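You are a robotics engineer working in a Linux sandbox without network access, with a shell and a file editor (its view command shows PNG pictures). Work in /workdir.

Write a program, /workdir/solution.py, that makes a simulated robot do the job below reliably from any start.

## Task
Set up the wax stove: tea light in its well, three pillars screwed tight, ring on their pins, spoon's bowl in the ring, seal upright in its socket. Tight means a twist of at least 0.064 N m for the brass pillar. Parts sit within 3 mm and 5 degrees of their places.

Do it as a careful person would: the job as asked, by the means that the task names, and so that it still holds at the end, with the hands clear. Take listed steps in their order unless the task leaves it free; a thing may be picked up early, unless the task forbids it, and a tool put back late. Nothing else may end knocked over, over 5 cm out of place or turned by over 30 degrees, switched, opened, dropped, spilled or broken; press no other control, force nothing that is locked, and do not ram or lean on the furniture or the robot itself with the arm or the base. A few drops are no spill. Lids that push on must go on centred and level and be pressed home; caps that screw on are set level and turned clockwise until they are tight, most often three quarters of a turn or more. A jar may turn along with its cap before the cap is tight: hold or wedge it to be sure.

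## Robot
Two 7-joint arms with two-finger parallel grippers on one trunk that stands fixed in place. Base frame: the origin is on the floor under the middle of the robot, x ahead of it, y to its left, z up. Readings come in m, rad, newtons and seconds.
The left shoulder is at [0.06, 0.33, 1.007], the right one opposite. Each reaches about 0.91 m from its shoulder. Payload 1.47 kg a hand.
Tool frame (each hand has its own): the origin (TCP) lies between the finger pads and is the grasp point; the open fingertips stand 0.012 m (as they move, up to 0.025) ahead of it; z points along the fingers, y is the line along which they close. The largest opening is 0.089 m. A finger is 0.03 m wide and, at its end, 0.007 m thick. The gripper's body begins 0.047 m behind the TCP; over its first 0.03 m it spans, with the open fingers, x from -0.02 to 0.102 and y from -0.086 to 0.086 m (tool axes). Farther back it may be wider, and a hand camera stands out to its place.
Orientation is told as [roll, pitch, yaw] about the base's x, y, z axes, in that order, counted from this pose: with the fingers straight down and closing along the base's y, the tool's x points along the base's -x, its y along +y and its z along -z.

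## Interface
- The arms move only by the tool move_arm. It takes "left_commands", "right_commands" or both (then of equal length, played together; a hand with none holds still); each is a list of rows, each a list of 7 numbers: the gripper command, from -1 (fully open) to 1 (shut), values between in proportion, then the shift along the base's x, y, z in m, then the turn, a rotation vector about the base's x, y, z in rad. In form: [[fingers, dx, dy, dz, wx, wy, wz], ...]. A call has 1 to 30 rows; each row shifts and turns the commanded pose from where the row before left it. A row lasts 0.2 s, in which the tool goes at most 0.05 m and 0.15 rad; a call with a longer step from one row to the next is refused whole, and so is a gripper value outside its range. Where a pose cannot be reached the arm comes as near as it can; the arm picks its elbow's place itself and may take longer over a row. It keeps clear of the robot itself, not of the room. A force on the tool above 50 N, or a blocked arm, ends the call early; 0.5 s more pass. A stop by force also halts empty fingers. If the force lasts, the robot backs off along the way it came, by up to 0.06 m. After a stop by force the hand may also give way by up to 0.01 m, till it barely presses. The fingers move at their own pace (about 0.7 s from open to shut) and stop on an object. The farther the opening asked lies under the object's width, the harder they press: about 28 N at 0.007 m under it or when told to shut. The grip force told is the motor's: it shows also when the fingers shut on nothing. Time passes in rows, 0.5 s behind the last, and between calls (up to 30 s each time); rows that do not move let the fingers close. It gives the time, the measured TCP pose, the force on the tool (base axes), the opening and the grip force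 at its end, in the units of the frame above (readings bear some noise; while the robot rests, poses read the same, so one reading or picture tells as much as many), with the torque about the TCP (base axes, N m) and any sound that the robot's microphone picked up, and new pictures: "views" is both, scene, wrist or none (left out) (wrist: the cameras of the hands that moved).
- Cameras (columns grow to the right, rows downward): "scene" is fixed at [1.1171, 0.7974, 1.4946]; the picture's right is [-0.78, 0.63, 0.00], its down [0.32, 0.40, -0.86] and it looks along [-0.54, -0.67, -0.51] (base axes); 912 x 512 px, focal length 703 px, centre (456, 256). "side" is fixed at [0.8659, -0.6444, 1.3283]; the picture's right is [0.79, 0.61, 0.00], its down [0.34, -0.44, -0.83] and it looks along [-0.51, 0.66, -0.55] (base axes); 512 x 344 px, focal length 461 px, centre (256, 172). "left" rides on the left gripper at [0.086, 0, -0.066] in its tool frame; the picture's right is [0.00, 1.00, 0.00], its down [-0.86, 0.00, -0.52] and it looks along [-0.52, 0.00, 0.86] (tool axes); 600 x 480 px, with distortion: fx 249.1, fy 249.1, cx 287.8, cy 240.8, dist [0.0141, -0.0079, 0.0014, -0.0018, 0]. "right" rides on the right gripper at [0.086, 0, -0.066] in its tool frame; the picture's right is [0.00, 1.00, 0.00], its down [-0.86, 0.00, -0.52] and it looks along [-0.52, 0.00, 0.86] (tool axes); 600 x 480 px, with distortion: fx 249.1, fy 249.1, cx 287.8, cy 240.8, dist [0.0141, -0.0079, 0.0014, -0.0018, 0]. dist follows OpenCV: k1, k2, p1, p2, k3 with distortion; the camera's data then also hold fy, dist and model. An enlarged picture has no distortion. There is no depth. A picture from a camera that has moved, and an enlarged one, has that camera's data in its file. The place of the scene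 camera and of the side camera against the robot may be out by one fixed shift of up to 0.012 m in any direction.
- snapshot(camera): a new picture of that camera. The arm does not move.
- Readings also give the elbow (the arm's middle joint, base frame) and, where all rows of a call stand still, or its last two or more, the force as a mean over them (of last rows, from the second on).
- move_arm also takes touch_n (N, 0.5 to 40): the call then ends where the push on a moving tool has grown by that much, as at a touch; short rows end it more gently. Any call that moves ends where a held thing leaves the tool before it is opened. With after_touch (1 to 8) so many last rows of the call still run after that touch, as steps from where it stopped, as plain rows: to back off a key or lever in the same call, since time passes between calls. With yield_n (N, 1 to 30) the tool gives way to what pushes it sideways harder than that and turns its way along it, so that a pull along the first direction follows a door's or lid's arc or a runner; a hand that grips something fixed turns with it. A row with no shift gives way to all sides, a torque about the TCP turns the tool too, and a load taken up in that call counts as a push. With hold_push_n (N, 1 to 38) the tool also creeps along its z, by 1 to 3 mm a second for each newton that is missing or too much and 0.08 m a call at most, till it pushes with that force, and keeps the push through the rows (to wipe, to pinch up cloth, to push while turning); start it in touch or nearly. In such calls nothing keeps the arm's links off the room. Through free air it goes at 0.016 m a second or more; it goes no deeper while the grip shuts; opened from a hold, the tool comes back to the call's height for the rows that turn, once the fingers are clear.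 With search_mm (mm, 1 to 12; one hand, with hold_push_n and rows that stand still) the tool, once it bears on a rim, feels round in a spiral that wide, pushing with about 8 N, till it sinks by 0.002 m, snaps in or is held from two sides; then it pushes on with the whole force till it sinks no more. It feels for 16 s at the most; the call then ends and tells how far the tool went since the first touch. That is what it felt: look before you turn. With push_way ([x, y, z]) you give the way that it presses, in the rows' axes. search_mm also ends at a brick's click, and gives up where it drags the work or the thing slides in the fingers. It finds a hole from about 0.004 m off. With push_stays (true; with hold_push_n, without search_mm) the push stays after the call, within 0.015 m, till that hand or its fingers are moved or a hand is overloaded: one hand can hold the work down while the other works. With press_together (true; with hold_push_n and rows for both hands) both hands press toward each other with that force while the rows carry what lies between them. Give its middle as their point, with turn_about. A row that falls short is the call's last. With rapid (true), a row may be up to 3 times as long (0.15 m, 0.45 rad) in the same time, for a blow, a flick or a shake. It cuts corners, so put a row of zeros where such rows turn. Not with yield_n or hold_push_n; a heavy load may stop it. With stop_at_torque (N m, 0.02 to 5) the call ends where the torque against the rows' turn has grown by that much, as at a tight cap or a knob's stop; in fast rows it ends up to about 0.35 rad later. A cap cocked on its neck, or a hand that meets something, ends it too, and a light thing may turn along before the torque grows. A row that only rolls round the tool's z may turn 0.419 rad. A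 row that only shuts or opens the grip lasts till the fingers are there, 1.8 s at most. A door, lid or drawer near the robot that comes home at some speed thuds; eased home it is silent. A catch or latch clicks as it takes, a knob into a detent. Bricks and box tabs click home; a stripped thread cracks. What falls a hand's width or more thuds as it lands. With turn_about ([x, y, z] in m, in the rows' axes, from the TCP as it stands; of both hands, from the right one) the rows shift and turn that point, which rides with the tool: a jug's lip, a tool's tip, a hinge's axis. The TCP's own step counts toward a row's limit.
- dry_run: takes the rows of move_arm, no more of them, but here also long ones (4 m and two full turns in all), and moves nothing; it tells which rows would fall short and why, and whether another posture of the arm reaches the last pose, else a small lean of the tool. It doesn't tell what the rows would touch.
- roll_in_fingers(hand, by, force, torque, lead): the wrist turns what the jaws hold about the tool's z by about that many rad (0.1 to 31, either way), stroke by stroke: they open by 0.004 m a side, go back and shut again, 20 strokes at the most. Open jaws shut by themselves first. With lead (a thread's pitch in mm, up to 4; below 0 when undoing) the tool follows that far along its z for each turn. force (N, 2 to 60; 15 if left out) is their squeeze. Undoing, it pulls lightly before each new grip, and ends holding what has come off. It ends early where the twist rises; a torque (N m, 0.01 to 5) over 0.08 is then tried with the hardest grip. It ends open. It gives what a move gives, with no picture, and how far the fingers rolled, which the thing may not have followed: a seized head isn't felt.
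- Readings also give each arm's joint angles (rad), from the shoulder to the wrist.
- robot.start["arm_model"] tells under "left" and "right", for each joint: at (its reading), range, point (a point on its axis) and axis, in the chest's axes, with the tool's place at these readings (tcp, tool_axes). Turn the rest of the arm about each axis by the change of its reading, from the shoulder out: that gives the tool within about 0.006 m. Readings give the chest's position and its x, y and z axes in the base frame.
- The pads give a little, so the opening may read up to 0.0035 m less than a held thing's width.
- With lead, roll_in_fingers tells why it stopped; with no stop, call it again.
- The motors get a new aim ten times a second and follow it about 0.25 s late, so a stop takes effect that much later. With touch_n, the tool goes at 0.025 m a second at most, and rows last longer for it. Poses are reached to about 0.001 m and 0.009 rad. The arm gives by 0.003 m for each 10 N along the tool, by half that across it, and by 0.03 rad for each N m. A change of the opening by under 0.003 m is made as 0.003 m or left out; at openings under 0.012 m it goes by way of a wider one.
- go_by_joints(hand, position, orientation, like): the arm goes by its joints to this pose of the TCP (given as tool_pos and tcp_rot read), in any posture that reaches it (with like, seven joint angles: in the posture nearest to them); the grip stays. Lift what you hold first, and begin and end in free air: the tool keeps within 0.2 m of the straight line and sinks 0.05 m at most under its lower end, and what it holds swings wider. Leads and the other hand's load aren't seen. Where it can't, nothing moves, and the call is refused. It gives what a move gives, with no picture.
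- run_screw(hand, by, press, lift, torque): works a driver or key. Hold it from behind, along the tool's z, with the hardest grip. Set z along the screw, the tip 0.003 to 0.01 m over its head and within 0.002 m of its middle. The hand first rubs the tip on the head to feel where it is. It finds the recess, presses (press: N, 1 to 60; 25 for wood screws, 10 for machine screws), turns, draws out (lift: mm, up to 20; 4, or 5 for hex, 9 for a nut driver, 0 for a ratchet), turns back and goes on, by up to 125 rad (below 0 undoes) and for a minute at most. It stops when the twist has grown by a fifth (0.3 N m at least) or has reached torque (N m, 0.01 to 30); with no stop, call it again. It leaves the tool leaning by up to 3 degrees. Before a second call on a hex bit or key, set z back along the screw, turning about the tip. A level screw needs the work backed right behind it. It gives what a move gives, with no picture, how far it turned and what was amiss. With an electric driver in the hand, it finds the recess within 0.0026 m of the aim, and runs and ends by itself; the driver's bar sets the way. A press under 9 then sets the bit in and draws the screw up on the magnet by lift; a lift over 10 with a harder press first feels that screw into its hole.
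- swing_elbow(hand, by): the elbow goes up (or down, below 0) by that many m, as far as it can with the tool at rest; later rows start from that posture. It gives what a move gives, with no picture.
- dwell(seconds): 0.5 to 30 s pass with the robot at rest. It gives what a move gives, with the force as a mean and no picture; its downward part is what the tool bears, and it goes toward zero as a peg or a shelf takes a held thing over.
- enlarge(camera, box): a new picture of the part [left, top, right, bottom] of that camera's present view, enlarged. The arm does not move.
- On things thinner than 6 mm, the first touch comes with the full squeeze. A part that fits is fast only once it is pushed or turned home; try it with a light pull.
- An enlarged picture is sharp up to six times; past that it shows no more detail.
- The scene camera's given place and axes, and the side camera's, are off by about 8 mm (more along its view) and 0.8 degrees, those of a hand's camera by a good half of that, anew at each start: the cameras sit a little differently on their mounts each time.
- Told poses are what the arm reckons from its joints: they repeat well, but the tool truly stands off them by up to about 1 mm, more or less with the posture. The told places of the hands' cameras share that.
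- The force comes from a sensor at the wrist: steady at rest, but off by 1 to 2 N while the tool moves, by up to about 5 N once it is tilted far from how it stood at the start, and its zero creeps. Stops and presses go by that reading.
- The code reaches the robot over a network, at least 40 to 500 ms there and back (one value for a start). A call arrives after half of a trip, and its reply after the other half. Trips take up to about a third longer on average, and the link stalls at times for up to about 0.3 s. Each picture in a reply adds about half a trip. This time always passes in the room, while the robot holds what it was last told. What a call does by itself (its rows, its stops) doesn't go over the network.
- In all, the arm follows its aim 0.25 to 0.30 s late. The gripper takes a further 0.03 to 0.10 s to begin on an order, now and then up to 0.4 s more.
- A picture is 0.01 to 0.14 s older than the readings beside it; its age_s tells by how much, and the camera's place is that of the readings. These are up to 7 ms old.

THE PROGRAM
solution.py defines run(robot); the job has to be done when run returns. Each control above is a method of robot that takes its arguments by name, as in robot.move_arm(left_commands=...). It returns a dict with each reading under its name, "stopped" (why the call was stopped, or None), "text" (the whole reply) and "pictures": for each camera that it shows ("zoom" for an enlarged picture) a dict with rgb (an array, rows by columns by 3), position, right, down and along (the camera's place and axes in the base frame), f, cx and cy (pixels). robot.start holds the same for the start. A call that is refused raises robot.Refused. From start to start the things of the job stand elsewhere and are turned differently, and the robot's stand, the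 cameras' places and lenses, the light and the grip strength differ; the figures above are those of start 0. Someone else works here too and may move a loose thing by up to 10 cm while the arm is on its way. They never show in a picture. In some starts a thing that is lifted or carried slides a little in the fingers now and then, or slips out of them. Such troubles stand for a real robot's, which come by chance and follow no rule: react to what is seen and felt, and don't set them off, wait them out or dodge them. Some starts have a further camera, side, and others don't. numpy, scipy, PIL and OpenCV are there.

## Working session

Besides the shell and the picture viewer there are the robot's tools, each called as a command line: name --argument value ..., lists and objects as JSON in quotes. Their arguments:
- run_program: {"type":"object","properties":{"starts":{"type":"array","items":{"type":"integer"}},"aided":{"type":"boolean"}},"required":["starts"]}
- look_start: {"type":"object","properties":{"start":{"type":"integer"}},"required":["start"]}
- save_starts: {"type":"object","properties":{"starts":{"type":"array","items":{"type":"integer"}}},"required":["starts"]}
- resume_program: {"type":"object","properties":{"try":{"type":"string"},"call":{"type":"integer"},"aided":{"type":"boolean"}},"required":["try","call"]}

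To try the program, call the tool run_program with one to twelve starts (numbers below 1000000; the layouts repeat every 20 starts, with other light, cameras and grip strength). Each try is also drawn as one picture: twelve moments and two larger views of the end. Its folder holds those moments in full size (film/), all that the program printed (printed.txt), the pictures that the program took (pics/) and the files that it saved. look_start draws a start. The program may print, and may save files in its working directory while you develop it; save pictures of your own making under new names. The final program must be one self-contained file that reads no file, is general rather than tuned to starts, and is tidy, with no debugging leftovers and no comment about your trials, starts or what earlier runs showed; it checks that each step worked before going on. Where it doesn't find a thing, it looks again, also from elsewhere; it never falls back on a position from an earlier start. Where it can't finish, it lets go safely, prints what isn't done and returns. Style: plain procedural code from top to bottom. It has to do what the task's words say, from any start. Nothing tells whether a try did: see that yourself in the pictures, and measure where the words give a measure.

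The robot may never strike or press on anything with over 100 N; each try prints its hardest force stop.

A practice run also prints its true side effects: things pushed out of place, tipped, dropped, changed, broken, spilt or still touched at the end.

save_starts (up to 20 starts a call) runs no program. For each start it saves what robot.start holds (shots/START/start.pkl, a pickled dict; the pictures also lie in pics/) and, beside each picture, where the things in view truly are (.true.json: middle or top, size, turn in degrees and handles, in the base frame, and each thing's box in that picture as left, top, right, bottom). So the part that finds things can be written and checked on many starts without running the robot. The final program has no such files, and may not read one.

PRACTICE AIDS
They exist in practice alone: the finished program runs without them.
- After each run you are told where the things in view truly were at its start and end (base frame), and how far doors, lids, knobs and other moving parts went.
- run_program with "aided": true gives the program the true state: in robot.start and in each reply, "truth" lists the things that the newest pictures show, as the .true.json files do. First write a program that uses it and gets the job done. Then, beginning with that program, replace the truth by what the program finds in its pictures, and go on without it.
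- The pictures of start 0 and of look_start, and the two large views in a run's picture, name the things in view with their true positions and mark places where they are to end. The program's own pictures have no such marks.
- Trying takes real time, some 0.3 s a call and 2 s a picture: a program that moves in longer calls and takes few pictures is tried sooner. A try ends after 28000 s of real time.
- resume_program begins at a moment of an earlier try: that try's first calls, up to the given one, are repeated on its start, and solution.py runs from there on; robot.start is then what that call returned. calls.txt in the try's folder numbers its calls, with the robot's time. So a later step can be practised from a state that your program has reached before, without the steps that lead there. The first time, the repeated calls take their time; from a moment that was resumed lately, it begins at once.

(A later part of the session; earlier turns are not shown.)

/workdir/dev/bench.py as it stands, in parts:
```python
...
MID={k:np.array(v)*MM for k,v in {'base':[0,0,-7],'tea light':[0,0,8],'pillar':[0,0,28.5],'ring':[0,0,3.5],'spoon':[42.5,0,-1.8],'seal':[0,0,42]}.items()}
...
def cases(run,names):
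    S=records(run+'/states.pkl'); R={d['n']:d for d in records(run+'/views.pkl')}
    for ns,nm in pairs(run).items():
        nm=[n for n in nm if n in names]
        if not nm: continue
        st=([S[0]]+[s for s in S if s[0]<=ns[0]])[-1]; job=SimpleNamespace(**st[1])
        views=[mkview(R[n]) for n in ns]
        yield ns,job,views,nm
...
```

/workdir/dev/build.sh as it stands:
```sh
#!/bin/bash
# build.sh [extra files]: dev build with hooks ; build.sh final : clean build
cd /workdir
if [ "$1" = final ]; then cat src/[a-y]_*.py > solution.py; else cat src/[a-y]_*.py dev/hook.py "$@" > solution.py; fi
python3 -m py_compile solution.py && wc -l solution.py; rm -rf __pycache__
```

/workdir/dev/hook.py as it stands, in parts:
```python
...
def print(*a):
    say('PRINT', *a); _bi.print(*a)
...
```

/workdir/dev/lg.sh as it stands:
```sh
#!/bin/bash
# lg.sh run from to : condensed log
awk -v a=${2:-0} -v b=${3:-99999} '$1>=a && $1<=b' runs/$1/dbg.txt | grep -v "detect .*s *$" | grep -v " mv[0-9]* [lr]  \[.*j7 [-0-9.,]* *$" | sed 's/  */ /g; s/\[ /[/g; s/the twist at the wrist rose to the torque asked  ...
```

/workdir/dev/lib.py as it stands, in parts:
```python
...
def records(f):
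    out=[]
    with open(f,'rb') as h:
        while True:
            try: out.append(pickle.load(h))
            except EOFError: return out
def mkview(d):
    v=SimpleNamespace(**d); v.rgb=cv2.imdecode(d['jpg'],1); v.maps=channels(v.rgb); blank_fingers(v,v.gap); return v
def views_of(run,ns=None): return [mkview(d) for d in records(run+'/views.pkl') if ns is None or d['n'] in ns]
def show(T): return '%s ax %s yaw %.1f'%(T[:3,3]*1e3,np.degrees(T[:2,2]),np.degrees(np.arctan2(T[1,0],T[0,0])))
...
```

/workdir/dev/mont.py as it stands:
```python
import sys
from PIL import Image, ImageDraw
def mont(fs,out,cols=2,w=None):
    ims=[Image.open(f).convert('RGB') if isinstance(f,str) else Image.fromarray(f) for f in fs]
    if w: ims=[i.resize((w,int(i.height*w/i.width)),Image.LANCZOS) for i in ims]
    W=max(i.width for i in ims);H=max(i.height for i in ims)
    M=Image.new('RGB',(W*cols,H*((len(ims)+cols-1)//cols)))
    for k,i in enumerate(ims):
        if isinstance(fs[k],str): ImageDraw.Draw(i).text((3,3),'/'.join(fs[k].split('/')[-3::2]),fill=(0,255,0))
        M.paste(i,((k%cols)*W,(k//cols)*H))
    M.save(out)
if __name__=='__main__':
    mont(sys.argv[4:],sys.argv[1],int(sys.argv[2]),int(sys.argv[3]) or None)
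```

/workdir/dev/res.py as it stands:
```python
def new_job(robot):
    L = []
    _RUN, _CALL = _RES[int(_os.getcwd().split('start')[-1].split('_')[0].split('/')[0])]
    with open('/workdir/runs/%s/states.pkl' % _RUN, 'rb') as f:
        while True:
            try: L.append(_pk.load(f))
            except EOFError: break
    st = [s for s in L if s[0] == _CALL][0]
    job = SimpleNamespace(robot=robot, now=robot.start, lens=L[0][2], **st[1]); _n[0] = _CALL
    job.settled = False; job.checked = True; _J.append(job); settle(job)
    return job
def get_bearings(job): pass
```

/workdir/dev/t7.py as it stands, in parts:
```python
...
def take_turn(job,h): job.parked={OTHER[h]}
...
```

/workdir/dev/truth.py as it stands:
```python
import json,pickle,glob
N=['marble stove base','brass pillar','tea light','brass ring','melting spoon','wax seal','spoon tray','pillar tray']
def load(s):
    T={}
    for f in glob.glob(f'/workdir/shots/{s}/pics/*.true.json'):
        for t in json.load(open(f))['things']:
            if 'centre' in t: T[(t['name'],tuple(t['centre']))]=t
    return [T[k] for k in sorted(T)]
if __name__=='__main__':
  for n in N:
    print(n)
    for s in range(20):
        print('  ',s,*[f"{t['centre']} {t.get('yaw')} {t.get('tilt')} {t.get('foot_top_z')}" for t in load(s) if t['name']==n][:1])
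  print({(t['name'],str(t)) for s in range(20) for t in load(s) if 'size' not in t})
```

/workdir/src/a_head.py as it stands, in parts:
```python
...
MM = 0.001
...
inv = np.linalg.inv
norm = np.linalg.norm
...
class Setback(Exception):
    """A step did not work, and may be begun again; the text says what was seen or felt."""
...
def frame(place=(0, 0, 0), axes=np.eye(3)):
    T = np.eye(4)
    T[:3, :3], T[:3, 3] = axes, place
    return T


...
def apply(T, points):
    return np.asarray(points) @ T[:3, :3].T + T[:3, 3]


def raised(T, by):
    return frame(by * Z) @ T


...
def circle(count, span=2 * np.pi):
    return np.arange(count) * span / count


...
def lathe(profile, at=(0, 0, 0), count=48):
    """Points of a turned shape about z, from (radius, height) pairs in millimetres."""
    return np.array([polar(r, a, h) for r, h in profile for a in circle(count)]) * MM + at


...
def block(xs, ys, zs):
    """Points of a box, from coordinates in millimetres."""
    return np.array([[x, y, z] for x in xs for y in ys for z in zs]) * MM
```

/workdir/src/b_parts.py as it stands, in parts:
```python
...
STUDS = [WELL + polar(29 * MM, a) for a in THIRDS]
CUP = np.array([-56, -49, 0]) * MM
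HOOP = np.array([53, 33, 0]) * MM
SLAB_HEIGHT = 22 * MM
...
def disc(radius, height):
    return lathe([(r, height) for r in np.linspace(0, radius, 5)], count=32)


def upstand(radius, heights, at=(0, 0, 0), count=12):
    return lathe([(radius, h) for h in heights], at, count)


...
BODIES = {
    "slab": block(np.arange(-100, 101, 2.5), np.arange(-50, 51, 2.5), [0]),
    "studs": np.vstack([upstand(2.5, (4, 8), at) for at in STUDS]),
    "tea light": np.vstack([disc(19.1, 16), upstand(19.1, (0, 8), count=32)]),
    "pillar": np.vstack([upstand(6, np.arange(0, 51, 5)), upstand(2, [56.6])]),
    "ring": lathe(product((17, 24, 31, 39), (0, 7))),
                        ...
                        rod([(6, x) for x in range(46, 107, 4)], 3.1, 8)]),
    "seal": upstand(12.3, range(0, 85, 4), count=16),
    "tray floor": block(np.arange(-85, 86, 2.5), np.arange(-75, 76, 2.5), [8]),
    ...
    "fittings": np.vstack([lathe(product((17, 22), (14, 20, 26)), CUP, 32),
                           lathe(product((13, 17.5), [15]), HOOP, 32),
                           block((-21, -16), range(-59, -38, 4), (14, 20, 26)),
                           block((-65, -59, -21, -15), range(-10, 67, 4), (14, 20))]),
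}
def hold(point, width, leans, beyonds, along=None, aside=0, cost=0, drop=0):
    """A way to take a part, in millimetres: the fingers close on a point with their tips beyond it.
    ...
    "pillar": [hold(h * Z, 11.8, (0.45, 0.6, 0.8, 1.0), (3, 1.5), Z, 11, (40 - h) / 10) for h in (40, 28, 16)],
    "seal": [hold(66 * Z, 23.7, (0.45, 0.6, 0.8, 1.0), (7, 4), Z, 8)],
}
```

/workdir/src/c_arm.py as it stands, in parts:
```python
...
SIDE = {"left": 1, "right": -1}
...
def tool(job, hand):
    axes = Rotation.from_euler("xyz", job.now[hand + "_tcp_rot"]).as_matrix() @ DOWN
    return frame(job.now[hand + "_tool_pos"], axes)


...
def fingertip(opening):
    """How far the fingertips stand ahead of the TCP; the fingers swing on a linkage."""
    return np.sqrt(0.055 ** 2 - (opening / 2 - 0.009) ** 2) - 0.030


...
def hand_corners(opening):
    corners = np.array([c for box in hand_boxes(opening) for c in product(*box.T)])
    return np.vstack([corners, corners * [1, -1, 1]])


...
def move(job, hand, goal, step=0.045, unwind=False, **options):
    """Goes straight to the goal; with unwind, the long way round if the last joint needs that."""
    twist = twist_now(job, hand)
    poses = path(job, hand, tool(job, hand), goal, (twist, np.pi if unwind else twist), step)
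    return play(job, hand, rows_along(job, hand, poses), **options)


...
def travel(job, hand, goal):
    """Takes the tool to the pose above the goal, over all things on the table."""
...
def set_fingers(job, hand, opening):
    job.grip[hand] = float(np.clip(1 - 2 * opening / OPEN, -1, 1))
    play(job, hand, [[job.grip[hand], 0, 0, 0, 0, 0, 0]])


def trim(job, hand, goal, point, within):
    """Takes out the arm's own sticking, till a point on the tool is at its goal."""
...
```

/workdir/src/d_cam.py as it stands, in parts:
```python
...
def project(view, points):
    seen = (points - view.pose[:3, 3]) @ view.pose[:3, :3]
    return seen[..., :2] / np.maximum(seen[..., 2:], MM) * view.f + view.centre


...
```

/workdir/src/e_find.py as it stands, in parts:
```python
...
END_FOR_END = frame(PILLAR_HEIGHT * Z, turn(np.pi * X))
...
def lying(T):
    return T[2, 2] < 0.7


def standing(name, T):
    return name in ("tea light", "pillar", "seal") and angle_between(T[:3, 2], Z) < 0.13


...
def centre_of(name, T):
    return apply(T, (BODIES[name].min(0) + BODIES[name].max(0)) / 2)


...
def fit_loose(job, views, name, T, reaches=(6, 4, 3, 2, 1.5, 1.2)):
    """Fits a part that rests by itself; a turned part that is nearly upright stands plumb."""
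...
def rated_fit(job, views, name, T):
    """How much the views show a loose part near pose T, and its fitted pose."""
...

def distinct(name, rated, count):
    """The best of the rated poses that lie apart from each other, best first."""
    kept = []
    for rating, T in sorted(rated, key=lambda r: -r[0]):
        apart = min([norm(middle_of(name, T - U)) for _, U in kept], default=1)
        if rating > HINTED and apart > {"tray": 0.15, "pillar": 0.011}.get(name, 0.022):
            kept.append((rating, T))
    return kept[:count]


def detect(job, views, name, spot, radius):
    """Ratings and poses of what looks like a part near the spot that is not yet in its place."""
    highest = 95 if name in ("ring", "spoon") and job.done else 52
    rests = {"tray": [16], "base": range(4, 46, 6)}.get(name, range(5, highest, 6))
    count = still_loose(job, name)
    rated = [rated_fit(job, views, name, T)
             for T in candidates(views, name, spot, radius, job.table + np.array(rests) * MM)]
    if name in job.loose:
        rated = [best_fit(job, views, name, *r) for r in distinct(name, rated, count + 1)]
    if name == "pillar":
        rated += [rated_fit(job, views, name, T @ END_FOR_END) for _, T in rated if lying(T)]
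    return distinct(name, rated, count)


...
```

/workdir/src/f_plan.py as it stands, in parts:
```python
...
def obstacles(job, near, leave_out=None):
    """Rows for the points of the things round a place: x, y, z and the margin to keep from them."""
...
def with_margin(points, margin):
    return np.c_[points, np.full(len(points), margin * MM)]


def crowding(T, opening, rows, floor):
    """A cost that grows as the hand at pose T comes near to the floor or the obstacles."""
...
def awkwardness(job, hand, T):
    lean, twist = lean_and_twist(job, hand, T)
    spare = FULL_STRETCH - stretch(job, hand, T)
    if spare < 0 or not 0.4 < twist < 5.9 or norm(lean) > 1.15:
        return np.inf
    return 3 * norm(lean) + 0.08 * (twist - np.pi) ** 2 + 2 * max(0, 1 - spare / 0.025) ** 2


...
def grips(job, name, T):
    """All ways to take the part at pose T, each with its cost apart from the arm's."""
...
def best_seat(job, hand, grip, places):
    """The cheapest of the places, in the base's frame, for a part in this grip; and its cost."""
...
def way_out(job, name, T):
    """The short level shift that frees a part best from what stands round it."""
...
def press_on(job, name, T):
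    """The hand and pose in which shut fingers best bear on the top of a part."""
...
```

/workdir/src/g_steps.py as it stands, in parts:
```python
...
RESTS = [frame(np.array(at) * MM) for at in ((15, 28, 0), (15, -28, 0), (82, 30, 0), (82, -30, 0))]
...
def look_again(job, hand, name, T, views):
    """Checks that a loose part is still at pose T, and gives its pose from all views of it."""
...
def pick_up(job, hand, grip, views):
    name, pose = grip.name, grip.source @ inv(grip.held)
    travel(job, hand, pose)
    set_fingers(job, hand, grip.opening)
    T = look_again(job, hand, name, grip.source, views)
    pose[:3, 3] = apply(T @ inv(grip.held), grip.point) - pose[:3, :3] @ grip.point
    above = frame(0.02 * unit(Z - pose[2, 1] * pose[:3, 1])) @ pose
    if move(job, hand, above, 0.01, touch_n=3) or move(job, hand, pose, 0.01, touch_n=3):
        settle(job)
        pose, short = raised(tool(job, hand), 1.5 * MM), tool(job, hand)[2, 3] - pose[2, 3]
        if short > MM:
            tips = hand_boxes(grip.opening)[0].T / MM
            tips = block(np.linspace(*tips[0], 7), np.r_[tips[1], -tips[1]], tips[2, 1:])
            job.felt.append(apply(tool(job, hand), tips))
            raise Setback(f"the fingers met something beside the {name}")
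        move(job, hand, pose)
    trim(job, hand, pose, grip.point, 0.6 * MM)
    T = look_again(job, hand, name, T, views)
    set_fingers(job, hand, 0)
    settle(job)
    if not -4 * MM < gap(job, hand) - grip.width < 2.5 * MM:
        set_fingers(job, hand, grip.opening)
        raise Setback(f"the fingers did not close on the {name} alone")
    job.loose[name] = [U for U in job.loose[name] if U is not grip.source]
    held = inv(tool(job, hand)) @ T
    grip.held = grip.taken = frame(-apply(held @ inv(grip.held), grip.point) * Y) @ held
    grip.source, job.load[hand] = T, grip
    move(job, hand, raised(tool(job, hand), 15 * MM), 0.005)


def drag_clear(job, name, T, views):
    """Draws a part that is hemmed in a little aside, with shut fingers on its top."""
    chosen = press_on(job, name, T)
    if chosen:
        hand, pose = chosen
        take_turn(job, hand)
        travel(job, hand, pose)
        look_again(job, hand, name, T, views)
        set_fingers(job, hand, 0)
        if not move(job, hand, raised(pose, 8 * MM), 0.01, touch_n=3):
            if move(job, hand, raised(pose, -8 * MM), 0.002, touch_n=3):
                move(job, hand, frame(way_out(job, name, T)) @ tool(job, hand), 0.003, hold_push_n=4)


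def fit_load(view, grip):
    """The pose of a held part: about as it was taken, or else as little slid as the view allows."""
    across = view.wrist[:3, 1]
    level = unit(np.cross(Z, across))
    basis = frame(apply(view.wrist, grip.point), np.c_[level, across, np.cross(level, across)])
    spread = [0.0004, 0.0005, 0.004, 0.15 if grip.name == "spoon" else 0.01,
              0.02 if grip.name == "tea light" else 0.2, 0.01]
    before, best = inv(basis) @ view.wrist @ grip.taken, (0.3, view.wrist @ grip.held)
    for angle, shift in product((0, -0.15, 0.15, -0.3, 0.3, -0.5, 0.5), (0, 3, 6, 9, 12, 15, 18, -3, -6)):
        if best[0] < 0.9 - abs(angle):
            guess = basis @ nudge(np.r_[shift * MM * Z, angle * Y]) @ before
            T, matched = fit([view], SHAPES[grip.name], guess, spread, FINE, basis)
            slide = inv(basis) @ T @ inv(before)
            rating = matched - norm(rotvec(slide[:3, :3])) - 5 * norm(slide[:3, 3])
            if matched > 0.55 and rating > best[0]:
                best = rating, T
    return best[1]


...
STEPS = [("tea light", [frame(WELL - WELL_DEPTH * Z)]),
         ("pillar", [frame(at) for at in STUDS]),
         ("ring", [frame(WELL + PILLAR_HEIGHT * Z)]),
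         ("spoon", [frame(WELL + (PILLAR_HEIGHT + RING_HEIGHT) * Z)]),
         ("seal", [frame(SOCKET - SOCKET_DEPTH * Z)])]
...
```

View /tmp/m.png

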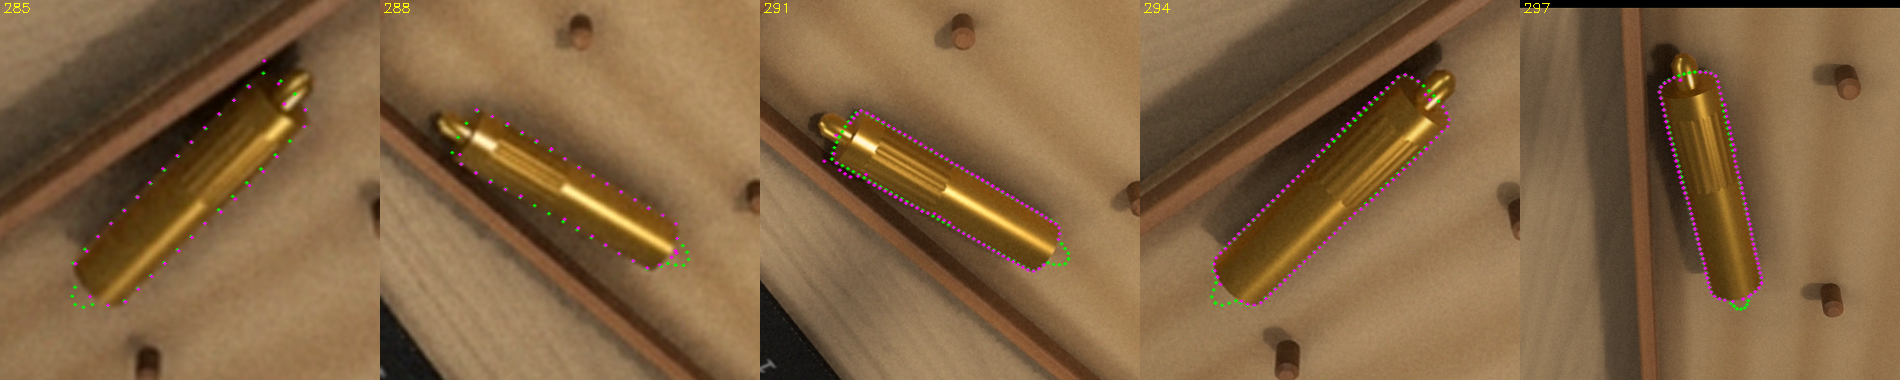

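```bash
cd /workdir && python3 - <<'E'
p='src/e_find.py'; s=open(p).read()
s=s.replace('''    if name == "pillar":
        rated += [rated_fit(job, views, name, T @ END_FOR_END) for _, T in rated if lying(T)]
    return distinct''','''    if name == "pillar":
        rated = [(rating, right_way_round(job, views, T) if lying(T) else T) for rating, T in rated]
    return distinct''')
s=s.replace('''def distinct(''','''def right_way_round(job, views, T):
    """The pose of a lying pillar, whose ends differ only by the pin."""
    return max((fit_loose(job, views, "pillar", U) for U in (T, T @ END_FOR_END)), key=lambda f: f[1])[0]


def distinct(''')
open(p,'w').write(s)
E
cat > /tmp/a.py <<'E'
exec(open('dev/bench.py').read().split("if __name__")[0])
C=[c for c in pickle.load(open('dev/cases.pkl','rb')) if c[2]=='pillar' and any(t['tilt']>45 for t in c[8])]
print(len(C))
for run,ns,name,job,ds,spot,radius,T,near in C:
    views=[mkview(d) for d in ds]
    for r,U in detect(job,views,name,spot,radius):
        if lying(U):
            e=min(norm(apply(U,MID[name])-t['centre'])*1e3 for t in T)
            print(run[5:],ns,radius,'r %.2f e %.1f'%(r,e),'q %.2f flip %.2f'%(fit_loose(job,views,name,U)[1],fit_loose(job,views,name,U@END_FOR_END)[1]))
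E
python3 /tmp/a.py
```

```text
16
tart101 (239, 242) 0.16 r 0.81 e 2.9 q 0.89 flip 0.84
tart101 (246, 249) 0.22 r 0.68 e 0.8 q 0.70 flip 0.67
tart101 (253, 256) 0.22 r 0.75 e 1.1 q 0.86 flip 0.71
tart101 (279, 282) 0.05 r 0.90 e 0.7 q 1.00 flip 0.94
tart103 (168, 171) 0.16 r 0.69 e 1.3 q 0.79 flip 0.68
tart103 (210, 213) 0.16 r 0.59 e 1.4 q 0.82 flip 0.73
tart103 (216, 219) 0.05 r 0.72 e 1.4 q 0.95 flip 0.86
tart103 (222, 225) 0.22 r 0.46 e 1.6 q 0.64 flip 0.57
tart104 (262, 265) 0.16 r 0.79 e 0.8 q 0.88 flip 0.75
tart104 (268, 271) 0.05 r 0.78 e 0.5 q 0.95 flip 0.85
tart106 (138, 141) 0.16 r 0.70 e 2.0 q 0.78 flip 0.68
tart106 (144, 147) 0.05 r 0.78 e 1.6 q 0.96 flip 0.85
tart106 (144, 147) 0.05 r 0.27 e 14.4 q 0.43 flip 0.37
tart107 (251, 254) 0.16 r 0.54 e 1.1 q 0.77 flip 0.61
tart107 (257, 260) 0.22 r 0.51 e 1.0 q 0.87 flip 0.71
tart107 (263, 266) 0.22 r 0.65 e 2.6 q 0.85 flip 0.76
tart107 (269, 272) 0.05 r 0.55 e 1.6 q 0.94 flip 0.83
```

```bash
cd /workdir && python3 - <<'E'
p='src/g_steps.py'; s=open(p).read()
a=s.index('def drag_clear'); b=s.index('def fit_load')
s=s[:a]+'''def drag_clear(job, name, T, views):
    """Draws a part that is hemmed in a little aside, with shut fingers on its top."""
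    chosen = press_on(job, name, T)
    if chosen is None:
        return
    hand, pose = chosen
    take_turn(job, hand)
    travel(job, hand, pose)
    look_again(job, hand, name, T, views)
    set_fingers(job, hand, 0)
    if move(job, hand, raised(pose, 8 * MM), 0.01, touch_n=3):
        raise Setback(f"the fingers met something over the {name}")
    trim(job, hand, raised(pose, 8 * MM), np.zeros(3), 0.6 * MM)
    if move(job, hand, raised(pose, -8 * MM), 0.002, touch_n=3):
        move(job, hand, frame(way_out(job, name, T)) @ tool(job, hand), 0.003, hold_push_n=4)


'''+s[b:]
open(p,'w').write(s)
E
grep "BRING\|DROP\|PRINT" runs/015_start58/dbg.txt | tail -22 | cut -c1-120
echo "_RES={103:('016_start103',281),102:('016_start102',317),100:('016_start100',447),101:('016_start101',520),105:('016_start105',424),107:('016_start107',669),104:('016_start104',357)}" > /tmp/x.py; dev/build.sh dev/res.py /tmp/x.py
```

```text
  92.7 BRING tea light after call 50
 129.4 PRINT Setback: the tea light is not where it was seen
 142.5 BRING tea light after call 72
 217.1 BRING pillar after call 116
 374.0 BRING pillar after call 159
 527.0 BRING pillar after call 207
 683.3 BRING ring after call 250
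 730.5 PRINT Setback: the ring left the fingers
 764.5 PRINT Setback: not seen in place: pillar
 783.8 BRING pillar after call 303
1025.7 PRINT Stopped: the pillar is nowhere to be seen. Not done: pillar, ring, spoon, seal
1564 solution.py
```

resume_program --try "016_start100" --call 447 --aided true

```text
start 100: the program ran to its end; ended at 1628 s after 277 calls; force stops 0; side effects: none; picture: runs/020_start100/film.png
truly, at the start (base frame, m): marble stove base middle [0.606, -0.042, 0.776], turned 142.0 degrees; tea light middle [0.587, 0.295, 0.767], turned -77.0 degrees; brass ring middle [0.537, -0.264, 0.783], turned -82.0 degrees; melting spoon middle [0.465, -0.301, 0.784], turned -82.0 degrees; wax seal middle [0.578, -0.333, 0.809], turned 131.0 degrees; brass pillar middle [0.564, 0.24, 0.796], turned -93.0 degrees; brass pillar middle [0.56, 0.185, 0.796], turned -93.0 degrees; brass pillar middle [0.557, 0.13, 0.796], turned -93.0 degrees; spoon tray middle [0.514, -0.307, 0.772], turned -82.0 degrees; pillar tray middle [0.525, 0.187, 0.767], turned -93.0 degrees; brush cap middle [0.7, -0.357, 0.768], turned 10.0 degrees
truly, at the end (base frame, m): marble stove base middle [0.605, -0.042, 0.776], turned 142.0 degrees; tea light middle [0.638, -0.068, 0.786], turned -62.0 degrees; brass ring middle [0.638, -0.068, 0.837], turned 142.0 degrees; melting spoon middle [0.661, -0.103, 0.839], turned -57.0 degrees; wax seal middle [0.538, -0.264, 0.779], turned 115.0 degrees; brass pillar middle [0.667, -0.072, 0.812], turned -144.0 degrees; brass pillar middle [0.62, -0.091, 0.811], turned -158.0 degrees; brass pillar middle [0.627, -0.041, 0.812], turned -41.0 degrees; spoon tray middle [0.514, -0.307, 0.772],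 turned -82.0 degrees; brush cap middle [0.7, -0.357, 0.768], turned 10.0 degrees; water brush middle [0.762, -0.128, 0.769], turned -123.0 degrees; scrap paper middle [0.841, -0.292, 0.763], its own corners [[0.74, -0.213, 0.763], [0.727, -0.352, 0.763], [0.942, -0.371, 0.763], [0.955, -0.232, 0.763]], 100% lying open; mixing saucer middle [0.725, -0.49, 0.768], turned -90.0 degrees; birthday card middle [0.9, -0.115, 0.763], its own corners [[0.781, -0.067, 0.763], [0.807, -0.204, 0.763], [1.019, -0.164, 0.763], [0.993, -0.027, 0.763]], 100% lying open; craft mat middle [0.889, -0.063, 0.761], turned -90.0 degrees; water jar middle [0.977, -0.204, 0.788], turned -90.0 degrees
Setback: no good way was found to take the seal as it lay
Setback: no good way was found to take the seal as it lay
Setback: no good way was found to take the seal as it lay
Setback: no good way was found to take the seal as it lay
Setback: no good way was found to take the seal as it lay
Setback: no good way was found to take the seal as it lay
Setback: no good way was found to take the seal as it lay
Setback: no good way was found to take the seal as it lay
Setback: no good way was found to take the seal as it lay
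Setback: no good way was found to take the seal as it lay
Stopped: one step failed too often. Not done: seal
```

```bash
cd /workdir && dev/lg.sh 020_start100 0 9999 200 | head -20; cat > /tmp/a.py <<'E'
exec(open('dev/lib.py').read())
r='runs/020_start100'
S=records(r+'/states.pkl'); job=SimpleNamespace(**S[1][1]); T=job.loose['seal'][0]; print(show(T))
V=views_of(r)[2:4]
TOO_COSTLY=1e9
others=obstacles(job,centre_of('seal',T),T); own=with_margin(apply(T,BODIES['seal']),1.5)
for g in sorted(grips(job,'seal',T),key=lambda g:g.cost)[:8]:
    P=T@inv(g.held)
    print('  c%.1f w%.0f o%.0f b%.1f roll %.2f'%(g.cost,g.width*1e3,g.opening*1e3,1e3*(fingertip(g.width)-g.point[2]),P[2,1]),show(g.held),'low %.1f'%(1e3*apply(P,hand_corners(g.opening))[:,2].min()),'%.1f %.1f'%(crowding(P,g.opening,others,0),crowding(P,g.opening,own,0)),[round(awkwardness(job,h,P),1) for h in SIDE],[round(best_seat(job,h,g,STEPS[4][1])[0],1) for h in SIDE],[round(best_seat(job,h,g,RESTS)[0],1) for h in SIDE])
print(press_on(job,'seal',T))
out=[]
for v in V:
    im=v.rgb.copy()
    for p in project(v,others[others[:,2]>.769,:3]):
        if abs(p).max()<3000: cv2.circle(im,tuple(p.round().astype(int).tolist()),1,(0,255,0),-1)
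    out.append(im)
cv2.imwrite('/tmp/m.png',np.hstack(out)[...,::-1])
E
python3 /tmp/a.py
```

```text
1074.7 BRING seal after call 448
1085.5 detect seal [452, 455] 3.7s r0.51 [561.7 -268. 780.3] [-79.6 -10.4] yaw 72.1 ERR [-0.6 -0.6 0.1] t91
1098.7 detect seal [458, 461] 2.6s r0.48 [562. -267.3 780.3] [-78.2 -11.7] yaw 88.7 ERR [-0.1 -0.8 -0.9] t91
1106.0 fit seal [464] [562.7 -267.2 782.1] [-78.8 -11.1] yaw 80.2 q 0.72 moved [0.6 0.2 1.9] ERR [0.5 -0.2 1. ] t91
1106.0 fit seal [458, 461, 464] [562. -267.4 780.5] [-78.9 -11.1] yaw 90.8 q 0.68 moved [-0.1 -0.1 0.2] ERR [-0.3 -0.5 -0.2] t91
1112.0 #466 mv7 r touch_n=3 [554.3 -268.9 824.2] F [0.4, -0.6, 0.5] gap 0.0 
1115.8 #468 mv8 r touch_n=3 [554.1 -269. 816.6] F [-0.2, -0.7, 1.3] gap 0.0 row 7: TOUCH
1118.2 #469 mv7 r hold_push_n=4 [564. -251.8 816.5] F [-0.6, -1.3, 4.5] gap 0.0 
1118.2 PRINT Setback: no good way was found to take the seal as it lay
1119.8 BRING seal after call 470
1130.9 detect seal [474, 477] 3.4s r0.38 [570.4 -256.5 771. ] [-77.5 -9.6] yaw 177.5 ERR [-0.6 -1.5 -2.2] t91
1143.5 detect seal [480, 483] 2.9s r0.37 [570.3 -251.2 780.6] [-75.8 -14.2] yaw 100.3 ERR [-0.4 0.5 1.1] t91
1157.1 detect seal [486, 489] 3.3s r0.54 [569.9 -251.5 779.9] [-75.9 -14.1] yaw 17.2 ERR [-0.9 0.2 0.5] t91
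1169.9 detect seal [492, 495] 2.6s r0.53 [570. -251.5 780.1] [-75.5 -14.4] yaw 64.7 ERR [-0.7 0.1 0.4] t91
1177.3 fit seal [498] [570.7 -251.2 781.4] [-75.6 -14.4] yaw 73.1 q 0.83 moved [0.7 0.2 1.3] ERR [-0. 0.4 1.2] t91
1177.3 fit seal [492, 495, 498] [570.1 -251.4 780.1] [-75.6 -14.4] yaw 86.7 q 0.82 moved [0.1 0. 0. ] ERR [-0.6 0.1 0.4] t91
1183.4 #500 mv7 r touch_n=3 [561.5 -253.8 824.9] F [0.4, -0.5, 0.5] gap 0.0 
1187.2 #502 mv9 r touch_n=3 [561.9 -254.2 816.6] F [0.1, 0.0, 1.2] gap 0.0 row 7: TOUCH
1189.6 #503 mv7 r hold_push_n=4 [571.1 -235.8 814.7] F [0.6, -0.4, 0.7] gap 0.0 
1189.6 PRINT Setback: no good way was found to take the seal as it lay
[ 562.03 -267.33  780.26] ax [-56.09 -11.6 ] yaw 88.7
  c813.5 w24 o38 b7.0 roll 0.00 [52.18  0.   45.03] ax [-52.24   0.  ] yaw -164.1 low 769.9 13.4 0.1 [np.float64(2.6), np.float64(1.4)] [np.float64(5.4), np.float64(5.1)] [np.float64(3.6), np.float64(3.9)]
  c813.5 w24 o38 b7.0 roll -0.00 [-52.18   0.    45.03] ax [52.24 -0.  ] yaw 15.9 low 769.9 13.4 0.1 [np.float64(2.8), inf] [np.float64(3.6), np.float64(4.6)] [np.float64(3.6), np.float64(3.5)]
  c814.4 w24 o38 b4.0 roll 0.00 [52.18  0.   48.03] ax [-52.24   0.  ] yaw -164.1 low 772.6 13.4 0.1 [np.float64(2.5), np.float64(1.4)] [np.float64(4.8), np.float64(4.4)] [np.float64(3.6), np.float64(3.9)]
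  c814.4 w24 o38 b4.0 roll -0.00 [-52.18  -0.    48.03] ax [52.24 -0.  ] yaw 15.9 low 772.6 13.4 0.1 [np.float64(2.8), inf] [np.float64(3.6), np.float64(3.8)] [np.float64(3.6), np.float64(3.5)]
  c822.9 w24 o29 b4.0 roll 0.00 [-52.69   0.   -27.64] ax [38.8 -0. ] yaw 171.0 low 770.8 21.0 1.0 [inf, inf] [inf, inf] [inf, inf]
  c879.0 w24 o29 b7.0 roll -0.00 [-42.15   0.   -38.55] ax [29.65 -0.  ] yaw 172.2 low 768.9 78.0 1.0 [inf, inf] [inf, inf] [inf, inf]
  c879.8 w24 o29 b4.0 roll -0.00 [-42.15  -0.   -35.55] ax [29.65 -0.  ] yaw 172.2 low 770.5 78.0 1.0 [inf, inf] [inf, inf] [inf, inf]
  c897.3 w24 o29 b4.0 roll 0.25 [-52.16   0.44  48.07] ax [52.22 -0.38] yaw -18.1 low 766.8 93.4 1.0 [inf, inf] [np.float64(3.6), np.float64(3.6)] [np.float64(3.5), np.float64(3.5)]
('right', array([[ 0.97,  0.26,  0.  ,  0.55],
       [ 0.26, -0.97,  0.  , -0.27],
       [ 0.  ,  0.  , -1.  ,  0.82],
       [ 0.  ,  0.  ,  0.  ,  1.  ]]))
```

View /tmp/m.png

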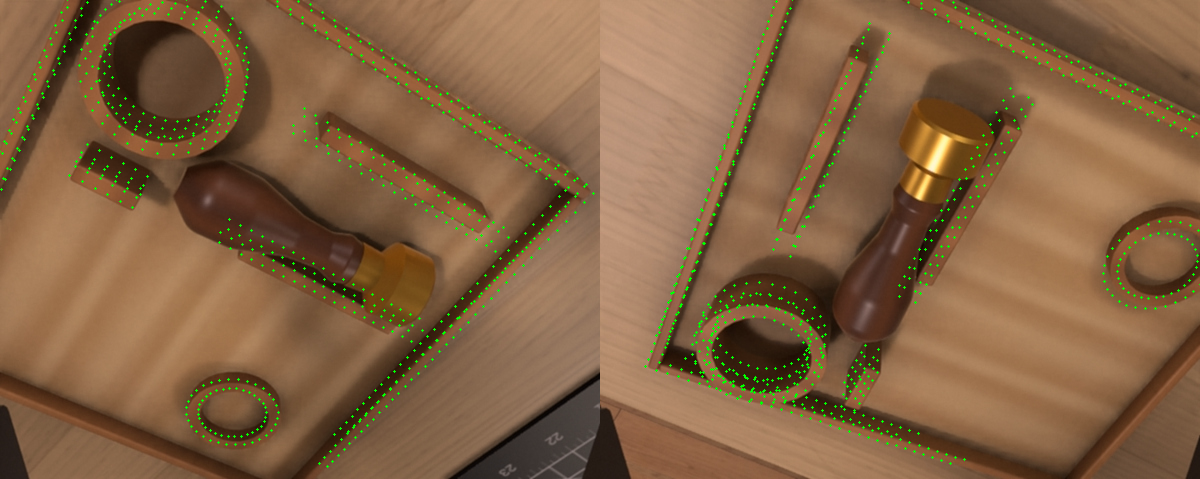

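```bash
cd /workdir && cat > /tmp/a.py <<'E'
exec(open('dev/lib.py').read())
r='runs/020_start100'
S=records(r+'/states.pkl'); job=SimpleNamespace(**S[1][1])
T=[T for n,T in job.fixed if n=='fittings'][0]; print(show(T))
V=views_of(r)[:16]
for vs in (V[:2],V[2:4],V[4:5],V[5:7],V):
    U,q=fit_loose(job,vs,'tray',T); print(len(vs),show(U),q)
ims=[]
for z in (20,26,14):
    g=np.stack(np.meshgrid(np.arange(-95,95,.3),np.arange(85,-85,-.3),[z]),-1)[:,:,0]*MM
    acc=[]
    for v in V:
        px=project(v,apply(U,g)).astype(np.float32); acc.append(cv2.remap(v.maps['colour'],px,None,cv2.INTER_LINEAR,borderValue=[np.nan]*3))
    im=np.nan_to_num(np.nanmean(acc,0)); im=((im-20)*1.7).clip(0,255).astype(np.uint8).copy()
    for x in range(-90,91,10):
        for y in range(-80,81,10): cv2.circle(im,(int(round((x+95)/.3)),int(round((85-y)/.3))),2 if x%50==0 and y%50==0 else 1,(0,255,255) ,-1)
    ims.append(im)
cv2.imwrite('/tmp/m.png',np.hstack(ims)[...,::-1])
E
python3 /tmp/a.py 2>/dev/null
```

```text
[ 513.82 -306.75  759.3 ] ax [0.1  0.02] yaw -82.6
2 [ 513.31 -306.87  759.19] ax [ 0.1  -0.05] yaw -82.3 0.9130434782608695
2 [ 513.59 -306.71  759.23] ax [ 0.01 -0.04] yaw -82.3 0.807843137254902
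1 [ 512.81 -306.74  759.27] ax [0.08 0.17] yaw -82.2 0.9302325581395349
2 [ 513.45 -306.92  759.26] ax [ 0.23 -0.08] yaw -82.4 0.93
16 [ 513.44 -306.81  759.22] ax [ 0.07 -0.06] yaw -82.3 0.8268821777966823
```

View /tmp/m.png

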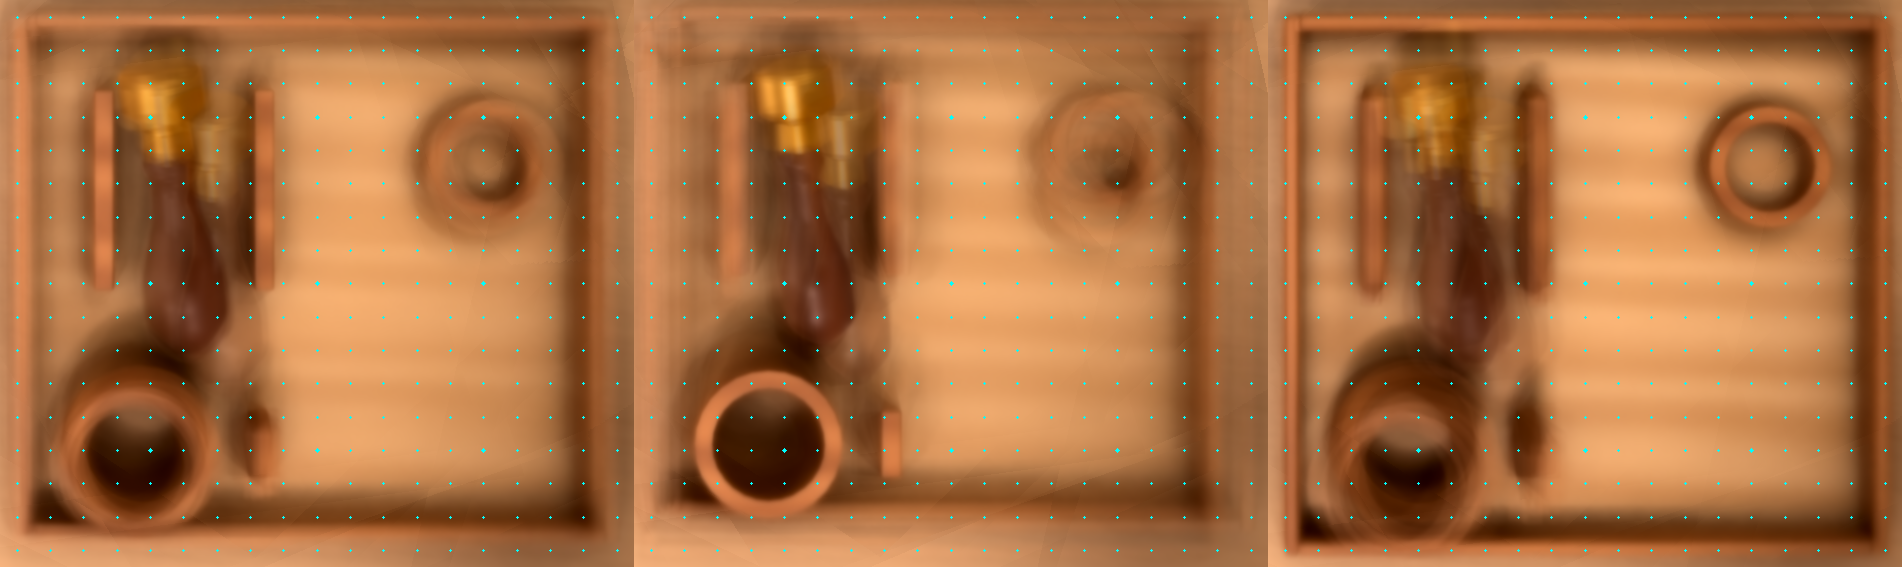

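```bash
cd /workdir && python3 - <<'E'
p='src/b_parts.py'; s=open(p).read()
s=s.replace("CUP = np.array([-56, -49, 0])","CUP = np.array([-55, -48, 0])").replace("HOOP = np.array([53, 33, 0])","HOOP = np.array([55, 35, 0])")
s=s.replace("lathe(product((13, 17.5), [15]), HOOP, 32)","lathe(product((13.5, 18), [14]), HOOP, 32)")
s=s.replace("block((-21, -16), range(-59, -38, 4), (14, 20, 26))","block((-21, -15), range(-58, -37, 4), (14, 20, 26))")
s=s.replace("block((-65, -59, -21, -15), range(-10, 67, 4), (14, 20))","block((-66.5, -61.5, -18.5, -13.5), range(-2, 59, 4), (14, 20))")
s=s.replace('''    "seal": [hold(66 * Z, 23.7, (0.45, 0.6, 0.8, 1.0), (7, 4), Z, 8)],''','''    "seal": [hold(66 * Z, 23.7, (0.45, 0.6, 0.8, 1.0), (7, 4), Z, 8),
             hold(35 * Z, 13, (0.45, 0.6, 0.8, 1.0), (4, 2), Z, 11, cost=2)],''')
s=s.replace('''    "tea light": np.vstack([disc(19.1, 16)''','''    "peg": upstand(2.5, (4, 8)),
    "tea light": np.vstack([disc(19.1, 16)''')
open(p,'w').write(s)
p='src/g_steps.py'; s=open(p).read()
s=s.replace('''    held = inv(tool(job, hand)) @ T
    grip.held = grip.taken''','''    if name == "pillar" and standing(name, T) and T[2, 3] < job.table + SLAB_HEIGHT / 2:
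        job.fixed.append(("peg", T))
    held = inv(tool(job, hand)) @ T
    grip.held = grip.taken''')
open(p,'w').write(s)
E
cat > /tmp/a.py <<'E'
exec(open('dev/lib.py').read())
r='runs/020_start100'
S=records(r+'/states.pkl')
TOO_COSTLY=1e9
for k in (1,2,3,5,9):
  job=SimpleNamespace(**S[k][1]); T=job.loose['seal'][0]; print(show(T))
  others=obstacles(job,centre_of('seal',T),T); own=with_margin(apply(T,BODIES['seal']),1.5)
  for g in sorted(grips(job,'seal',T),key=lambda g:g.cost)[:4]:
    P=T@inv(g.held)
    print('  c%.1f w%.0f o%.0f b%.1f roll %.2f'%(g.cost,g.width*1e3,g.opening*1e3,1e3*(fingertip(g.width)-g.point[2]),P[2,1]),show(g.held),'low %.1f'%(1e3*apply(P,hand_corners(g.opening))[:,2].min()),'%.1f %.1f'%(crowding(P,g.opening,others,0),crowding(P,g.opening,own,0)),np.array([awkwardness(job,h,P) for h in SIDE]))
E
python3 /tmp/a.py
```

```text
[ 562.03 -267.33  780.26] ax [-56.09 -11.6 ] yaw 88.7
  c77.8 w13 o27 b2.0 roll -0.25 [-34.72  -0.23  -2.79] ax [38.83  0.38] yaw 152.5 low 770.1 8.2 3.2 [inf inf]
  c109.7 w13 o27 b2.0 roll -0.25 [-20.9   -0.23  37.34] ax [52.22  0.38] yaw 43.2 low 770.8 4.3 3.2 [1.84  inf]
  c109.7 w13 o27 b2.0 roll 0.25 [20.9   0.23 37.34] ax [-52.22  -0.38] yaw -136.8 low 770.8 4.3 3.2 [1.64 1.53]
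  c112.5 w13 o27 b2.0 roll -0.25 [-39.36  -0.23   2.44] ax [46.43  0.38] yaw 146.9 low 770.4 16.4 3.2 [inf inf]
[ 569.98 -251.46  780.09] ax [-55.48 -14.28] yaw 64.7
  c458.1 w13 o18 b2.0 roll 0.00 [-18.22   0.    42.21] ax [47.83 -0.  ] yaw 2.1 low 775.5 4.0 450.0 [2.91  inf]
  c458.1 w13 o18 b2.0 roll -0.00 [18.22  0.   42.21] ax [-47.83  -0.  ] yaw -177.9 low 775.5 4.0 450.0 [2.7 1.8]
  c458.1 w13 o18 b2.0 roll -0.00 [20.77  0.   37.63] ax [-52.01  -0.  ] yaw -177.2 low 775.9 4.5 450.0 [ inf 1.35]
  c458.1 w13 o18 b2.0 roll 0.00 [-20.77   0.    37.63] ax [52.01 -0.  ] yaw 2.8 low 775.9 4.5 450.0 [inf inf]
[ 571.88 -250.08  780.04] ax [-55.17 -15.44] yaw -71.0
  c459.6 w13 o18 b2.0 roll 0.00 [-42.39  -0.     7.47] ax [51.39  0.  ] yaw -163.0 low 776.2 5.9 450.0 [inf inf]
  c459.6 w13 o18 b2.0 roll -0.00 [42.39  0.    7.47] ax [-51.39  -0.  ] yaw 17.0 low 776.2 5.9 450.0 [ inf 1.35]
  c459.6 w13 o18 b2.0 roll 0.00 [-20.64  -0.    37.91] ax [51.79  0.  ] yaw -17.6 low 776.2 5.9 450.0 [inf inf]
  c459.6 w13 o18 b2.0 roll -0.00 [20.64  0.   37.91] ax [-51.79  -0.  ] yaw 162.4 low 776.2 5.9 450.0 [ inf 1.35]
[ 567.17 -255.21  779.58] ax [-55.49 -14.26] yaw 70.5
  c110.4 w13 o27 b2.0 roll -0.00 [-18.16   0.    42.29] ax [47.74 -0.  ] yaw 2.2 low 775.3 102.0 3.1 [3.11  inf]
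  c110.4 w13 o27 b2.0 roll -0.00 [18.16  0.   42.29] ax [-47.74   0.  ] yaw -177.8 low 775.3 102.0 3.1 [2.9 1.8]
  c146.1 w13 o27 b2.0 roll -0.00 [42.3  -0.    7.27] ax [-51.23   0.  ] yaw -2.7 low 775.7 139.3 3.1 [ inf 1.35]
  c146.1 w13 o27 b2.0 roll -0.00 [-42.3    0.     7.27] ax [51.23 -0.  ] yaw 177.3 low 775.7 139.3 3.1 [inf inf]
[ 574.59 -247.3   780.44] ax [-52.86 -22.08] yaw 53.8
  c454.7 w13 o18 b2.0 roll 0.00 [20.72  0.   37.73] ax [-51.93  -0.  ] yaw -178.9 low 776.4 1.2 450.0 [ inf 1.36]
  c454.7 w13 o18 b2.0 roll -0.00 [-20.72  -0.    37.73] ax [51.93  0.  ] yaw 1.1 low 776.4 1.2 450.0 [inf inf]
  c454.8 w13 o18 b2.0 roll -0.00 [42.3  -0.    7.29] ax [-51.25  -0.  ] yaw -1.1 low 776.4 1.2 450.0 [ inf 1.36]
  c454.8 w13 o18 b2.0 roll 0.00 [-42.3    0.     7.29] ax [51.25  0.  ] yaw 178.9 low 776.4 1.2 450.0 [inf inf]
```

```bash
cd /workdir && sed -i 's/    "seal": upstand(12.3, range(0, 85, 4), count=16),/    "seal": np.vstack([part.points for part in SHAPES["seal"]]),/' src/b_parts.py && python3 /tmp/a.py
```

```text
[ 562.03 -267.33  780.26] ax [-56.09 -11.6 ] yaw 88.7
  c74.7 w13 o27 b2.0 roll -0.25 [-34.72  -0.23  -2.79] ax [38.83  0.38] yaw 152.5 low 770.1 8.2 0.1 [inf inf]
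  c106.9 w13 o27 b2.0 roll -0.25 [-20.9   -0.23  37.34] ax [52.22  0.38] yaw 43.2 low 770.8 4.3 0.4 [1.84  inf]
  c106.9 w13 o27 b2.0 roll 0.25 [20.9   0.23 37.34] ax [-52.22  -0.38] yaw -136.8 low 770.8 4.3 0.4 [1.64 1.53]
  c109.4 w13 o27 b2.0 roll -0.25 [-39.36  -0.23   2.44] ax [46.43  0.38] yaw 146.9 low 770.4 16.4 0.1 [inf inf]
[ 569.98 -251.46  780.09] ax [-55.48 -14.28] yaw 64.7
  c9.4 w13 o18 b2.0 roll -0.00 [-42.25   0.     7.18] ax [51.16 -0.  ] yaw 177.4 low 775.9 4.5 1.3 [inf inf]
  c9.4 w13 o18 b2.0 roll -0.00 [42.25  0.    7.18] ax [-51.16  -0.  ] yaw -2.6 low 775.9 4.5 1.3 [ inf 1.35]
  c10.0 w13 o18 b2.0 roll 0.00 [-18.22   0.    42.21] ax [47.83 -0.  ] yaw 2.1 low 775.5 4.0 1.9 [2.91  inf]
  c10.0 w13 o18 b2.0 roll -0.00 [18.22  0.   42.21] ax [-47.83  -0.  ] yaw -177.9 low 775.5 4.0 1.9 [2.7 1.8]
[ 571.88 -250.08  780.04] ax [-55.17 -15.44] yaw -71.0
  c11.1 w13 o18 b2.0 roll 0.25 [-42.4    0.07   7.47] ax [51.4  -0.11] yaw -137.6 low 772.2 3.9 1.4 [inf inf]
  c11.1 w13 o18 b2.0 roll -0.25 [42.4  -0.07  7.47] ax [-51.4    0.11] yaw 42.4 low 772.2 3.9 1.4 [ inf 1.53]
  c11.2 w13 o18 b2.0 roll 0.00 [-42.39  -0.     7.47] ax [51.39  0.  ] yaw -163.0 low 776.2 5.9 1.6 [inf inf]
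  c11.2 w13 o18 b2.0 roll -0.00 [42.39  0.    7.47] ax [-51.39  -0.  ] yaw 17.0 low 776.2 5.9 1.6 [ inf 1.35]
[ 567.17 -255.21  779.58] ax [-55.49 -14.26] yaw 70.5
  c5.5 w13 o22 b2.0 roll -0.00 [-42.3    0.     7.27] ax [51.23 -0.  ] yaw 177.3 low 775.5 1.3 0.4 [inf inf]
  c5.5 w13 o22 b2.0 roll -0.00 [42.3  -0.    7.27] ax [-51.23   0.  ] yaw -2.7 low 775.5 1.3 0.4 [ inf 1.35]
  c6.8 w13 o22 b2.0 roll 0.00 [20.73  0.   37.72] ax [-51.94   0.  ] yaw -177.1 low 775.5 1.2 1.5 [ inf 1.35]
  c6.8 w13 o22 b2.0 roll 0.00 [-20.73   0.    37.72] ax [51.94 -0.  ] yaw 2.9 low 775.5 1.2 1.5 [inf inf]
[ 574.59 -247.3   780.44] ax [-52.86 -22.08] yaw 53.8
  c6.1 w13 o18 b2.0 roll -0.00 [42.3  -0.    7.29] ax [-51.25  -0.  ] yaw -1.1 low 776.4 1.2 1.3 [ inf 1.36]
  c6.1 w13 o18 b2.0 roll 0.00 [-42.3    0.     7.29] ax [51.25  0.  ] yaw 178.9 low 776.4 1.2 1.3 [inf inf]
  c6.9 w13 o18 b2.0 roll -0.00 [-39.61   0.     2.79] ax [46.84  0.  ] yaw 179.2 low 776.0 1.3 1.6 [inf inf]
  c6.9 w13 o18 b2.0 roll -0.00 [18.16  0.   42.31] ax [-47.73  -0.  ] yaw -179.1 low 776.0 1.2 1.8 [ inf 1.81]
```

```bash
cd /workdir && dev/build.sh dev/res.py /tmp/x.py
```

```text
1568 solution.py
```

resume_program --try "016_start100" --call 447 --aided true

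```text
start 100: the program ran to its end; ended at 1177 s after 55 calls; force stops 0; side effects: none; picture: runs/021_start100/film.png
truly, at the start (base frame, m): marble stove base middle [0.606, -0.042, 0.776], turned 142.0 degrees; tea light middle [0.587, 0.295, 0.767], turned -77.0 degrees; brass ring middle [0.537, -0.264, 0.783], turned -82.0 degrees; melting spoon middle [0.465, -0.301, 0.784], turned -82.0 degrees; wax seal middle [0.578, -0.333, 0.809], turned 131.0 degrees; brass pillar middle [0.564, 0.24, 0.796], turned -93.0 degrees; brass pillar middle [0.56, 0.185, 0.796], turned -93.0 degrees; brass pillar middle [0.557, 0.13, 0.796], turned -93.0 degrees; spoon tray middle [0.514, -0.307, 0.772], turned -82.0 degrees; pillar tray middle [0.525, 0.187, 0.767], turned -93.0 degrees; brush cap middle [0.7, -0.357, 0.768], turned 10.0 degrees
truly, at the end (base frame, m): marble stove base middle [0.605, -0.042, 0.776], turned 142.0 degrees; brass ring middle [0.638, -0.068, 0.837], turned 142.0 degrees; melting spoon middle [0.661, -0.103, 0.839], turned -57.0 degrees; wax seal middle [0.559, -0.007, 0.815], turned 96.0 degrees; brass pillar middle [0.667, -0.072, 0.812], turned -144.0 degrees; brass pillar middle [0.62, -0.091, 0.811], turned -158.0 degrees; brass pillar middle [0.627, -0.041, 0.812], turned -41.0 degrees; spoon tray middle [0.514, -0.308, 0.772], turned -82.0 degrees; pillar tray middle [0.525, 0.187, 0.767], turned -93.0 degrees
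The wax stove is set up.
```

resume_program --try "016_start101" --call 520 --aided true

```text
start 101: the program ran to its end; ended at 1082 s after 62 calls; force stops 0; side effects: none; picture: runs/022_start101/film.png
truly, at the start (base frame, m): marble stove base middle [0.627, -0.05, 0.774], turned -47.0 degrees; tea light middle [0.541, 0.19, 0.768], turned 151.0 degrees; brass ring middle [0.669, -0.272, 0.783], turned -90.0 degrees; melting spoon middle [0.536, -0.35, 0.776], turned 136.0 degrees; wax seal middle [0.649, -0.358, 0.809], turned 141.0 degrees; brass pillar middle [0.694, 0.232, 0.796], turned -95.0 degrees; brass pillar middle [0.689, 0.177, 0.796], turned -95.0 degrees; brass pillar middle [0.685, 0.122, 0.796], turned -95.0 degrees; spoon tray middle [0.642, -0.312, 0.772], turned -90.0 degrees; brush cap middle [0.8, -0.357, 0.768], turned 10.0 degrees
truly, at the end (base frame, m): marble stove base middle [0.626, -0.049, 0.774], turned -47.0 degrees; tea light middle [0.597, -0.018, 0.784], turned 134.0 degrees; brass ring middle [0.597, -0.018, 0.835], turned -47.0 degrees; melting spoon middle [0.575, 0.018, 0.837], turned 123.0 degrees; wax seal middle [0.666, -0.091, 0.813], turned 109.0 degrees; brass pillar middle [0.619, 0.002, 0.81], turned 38.0 degrees; brass pillar middle [0.57, -0.01, 0.81], turned -49.0 degrees; brass pillar middle [0.604, -0.047, 0.81], turned -49.0 degrees
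The wax stove is set up.
```

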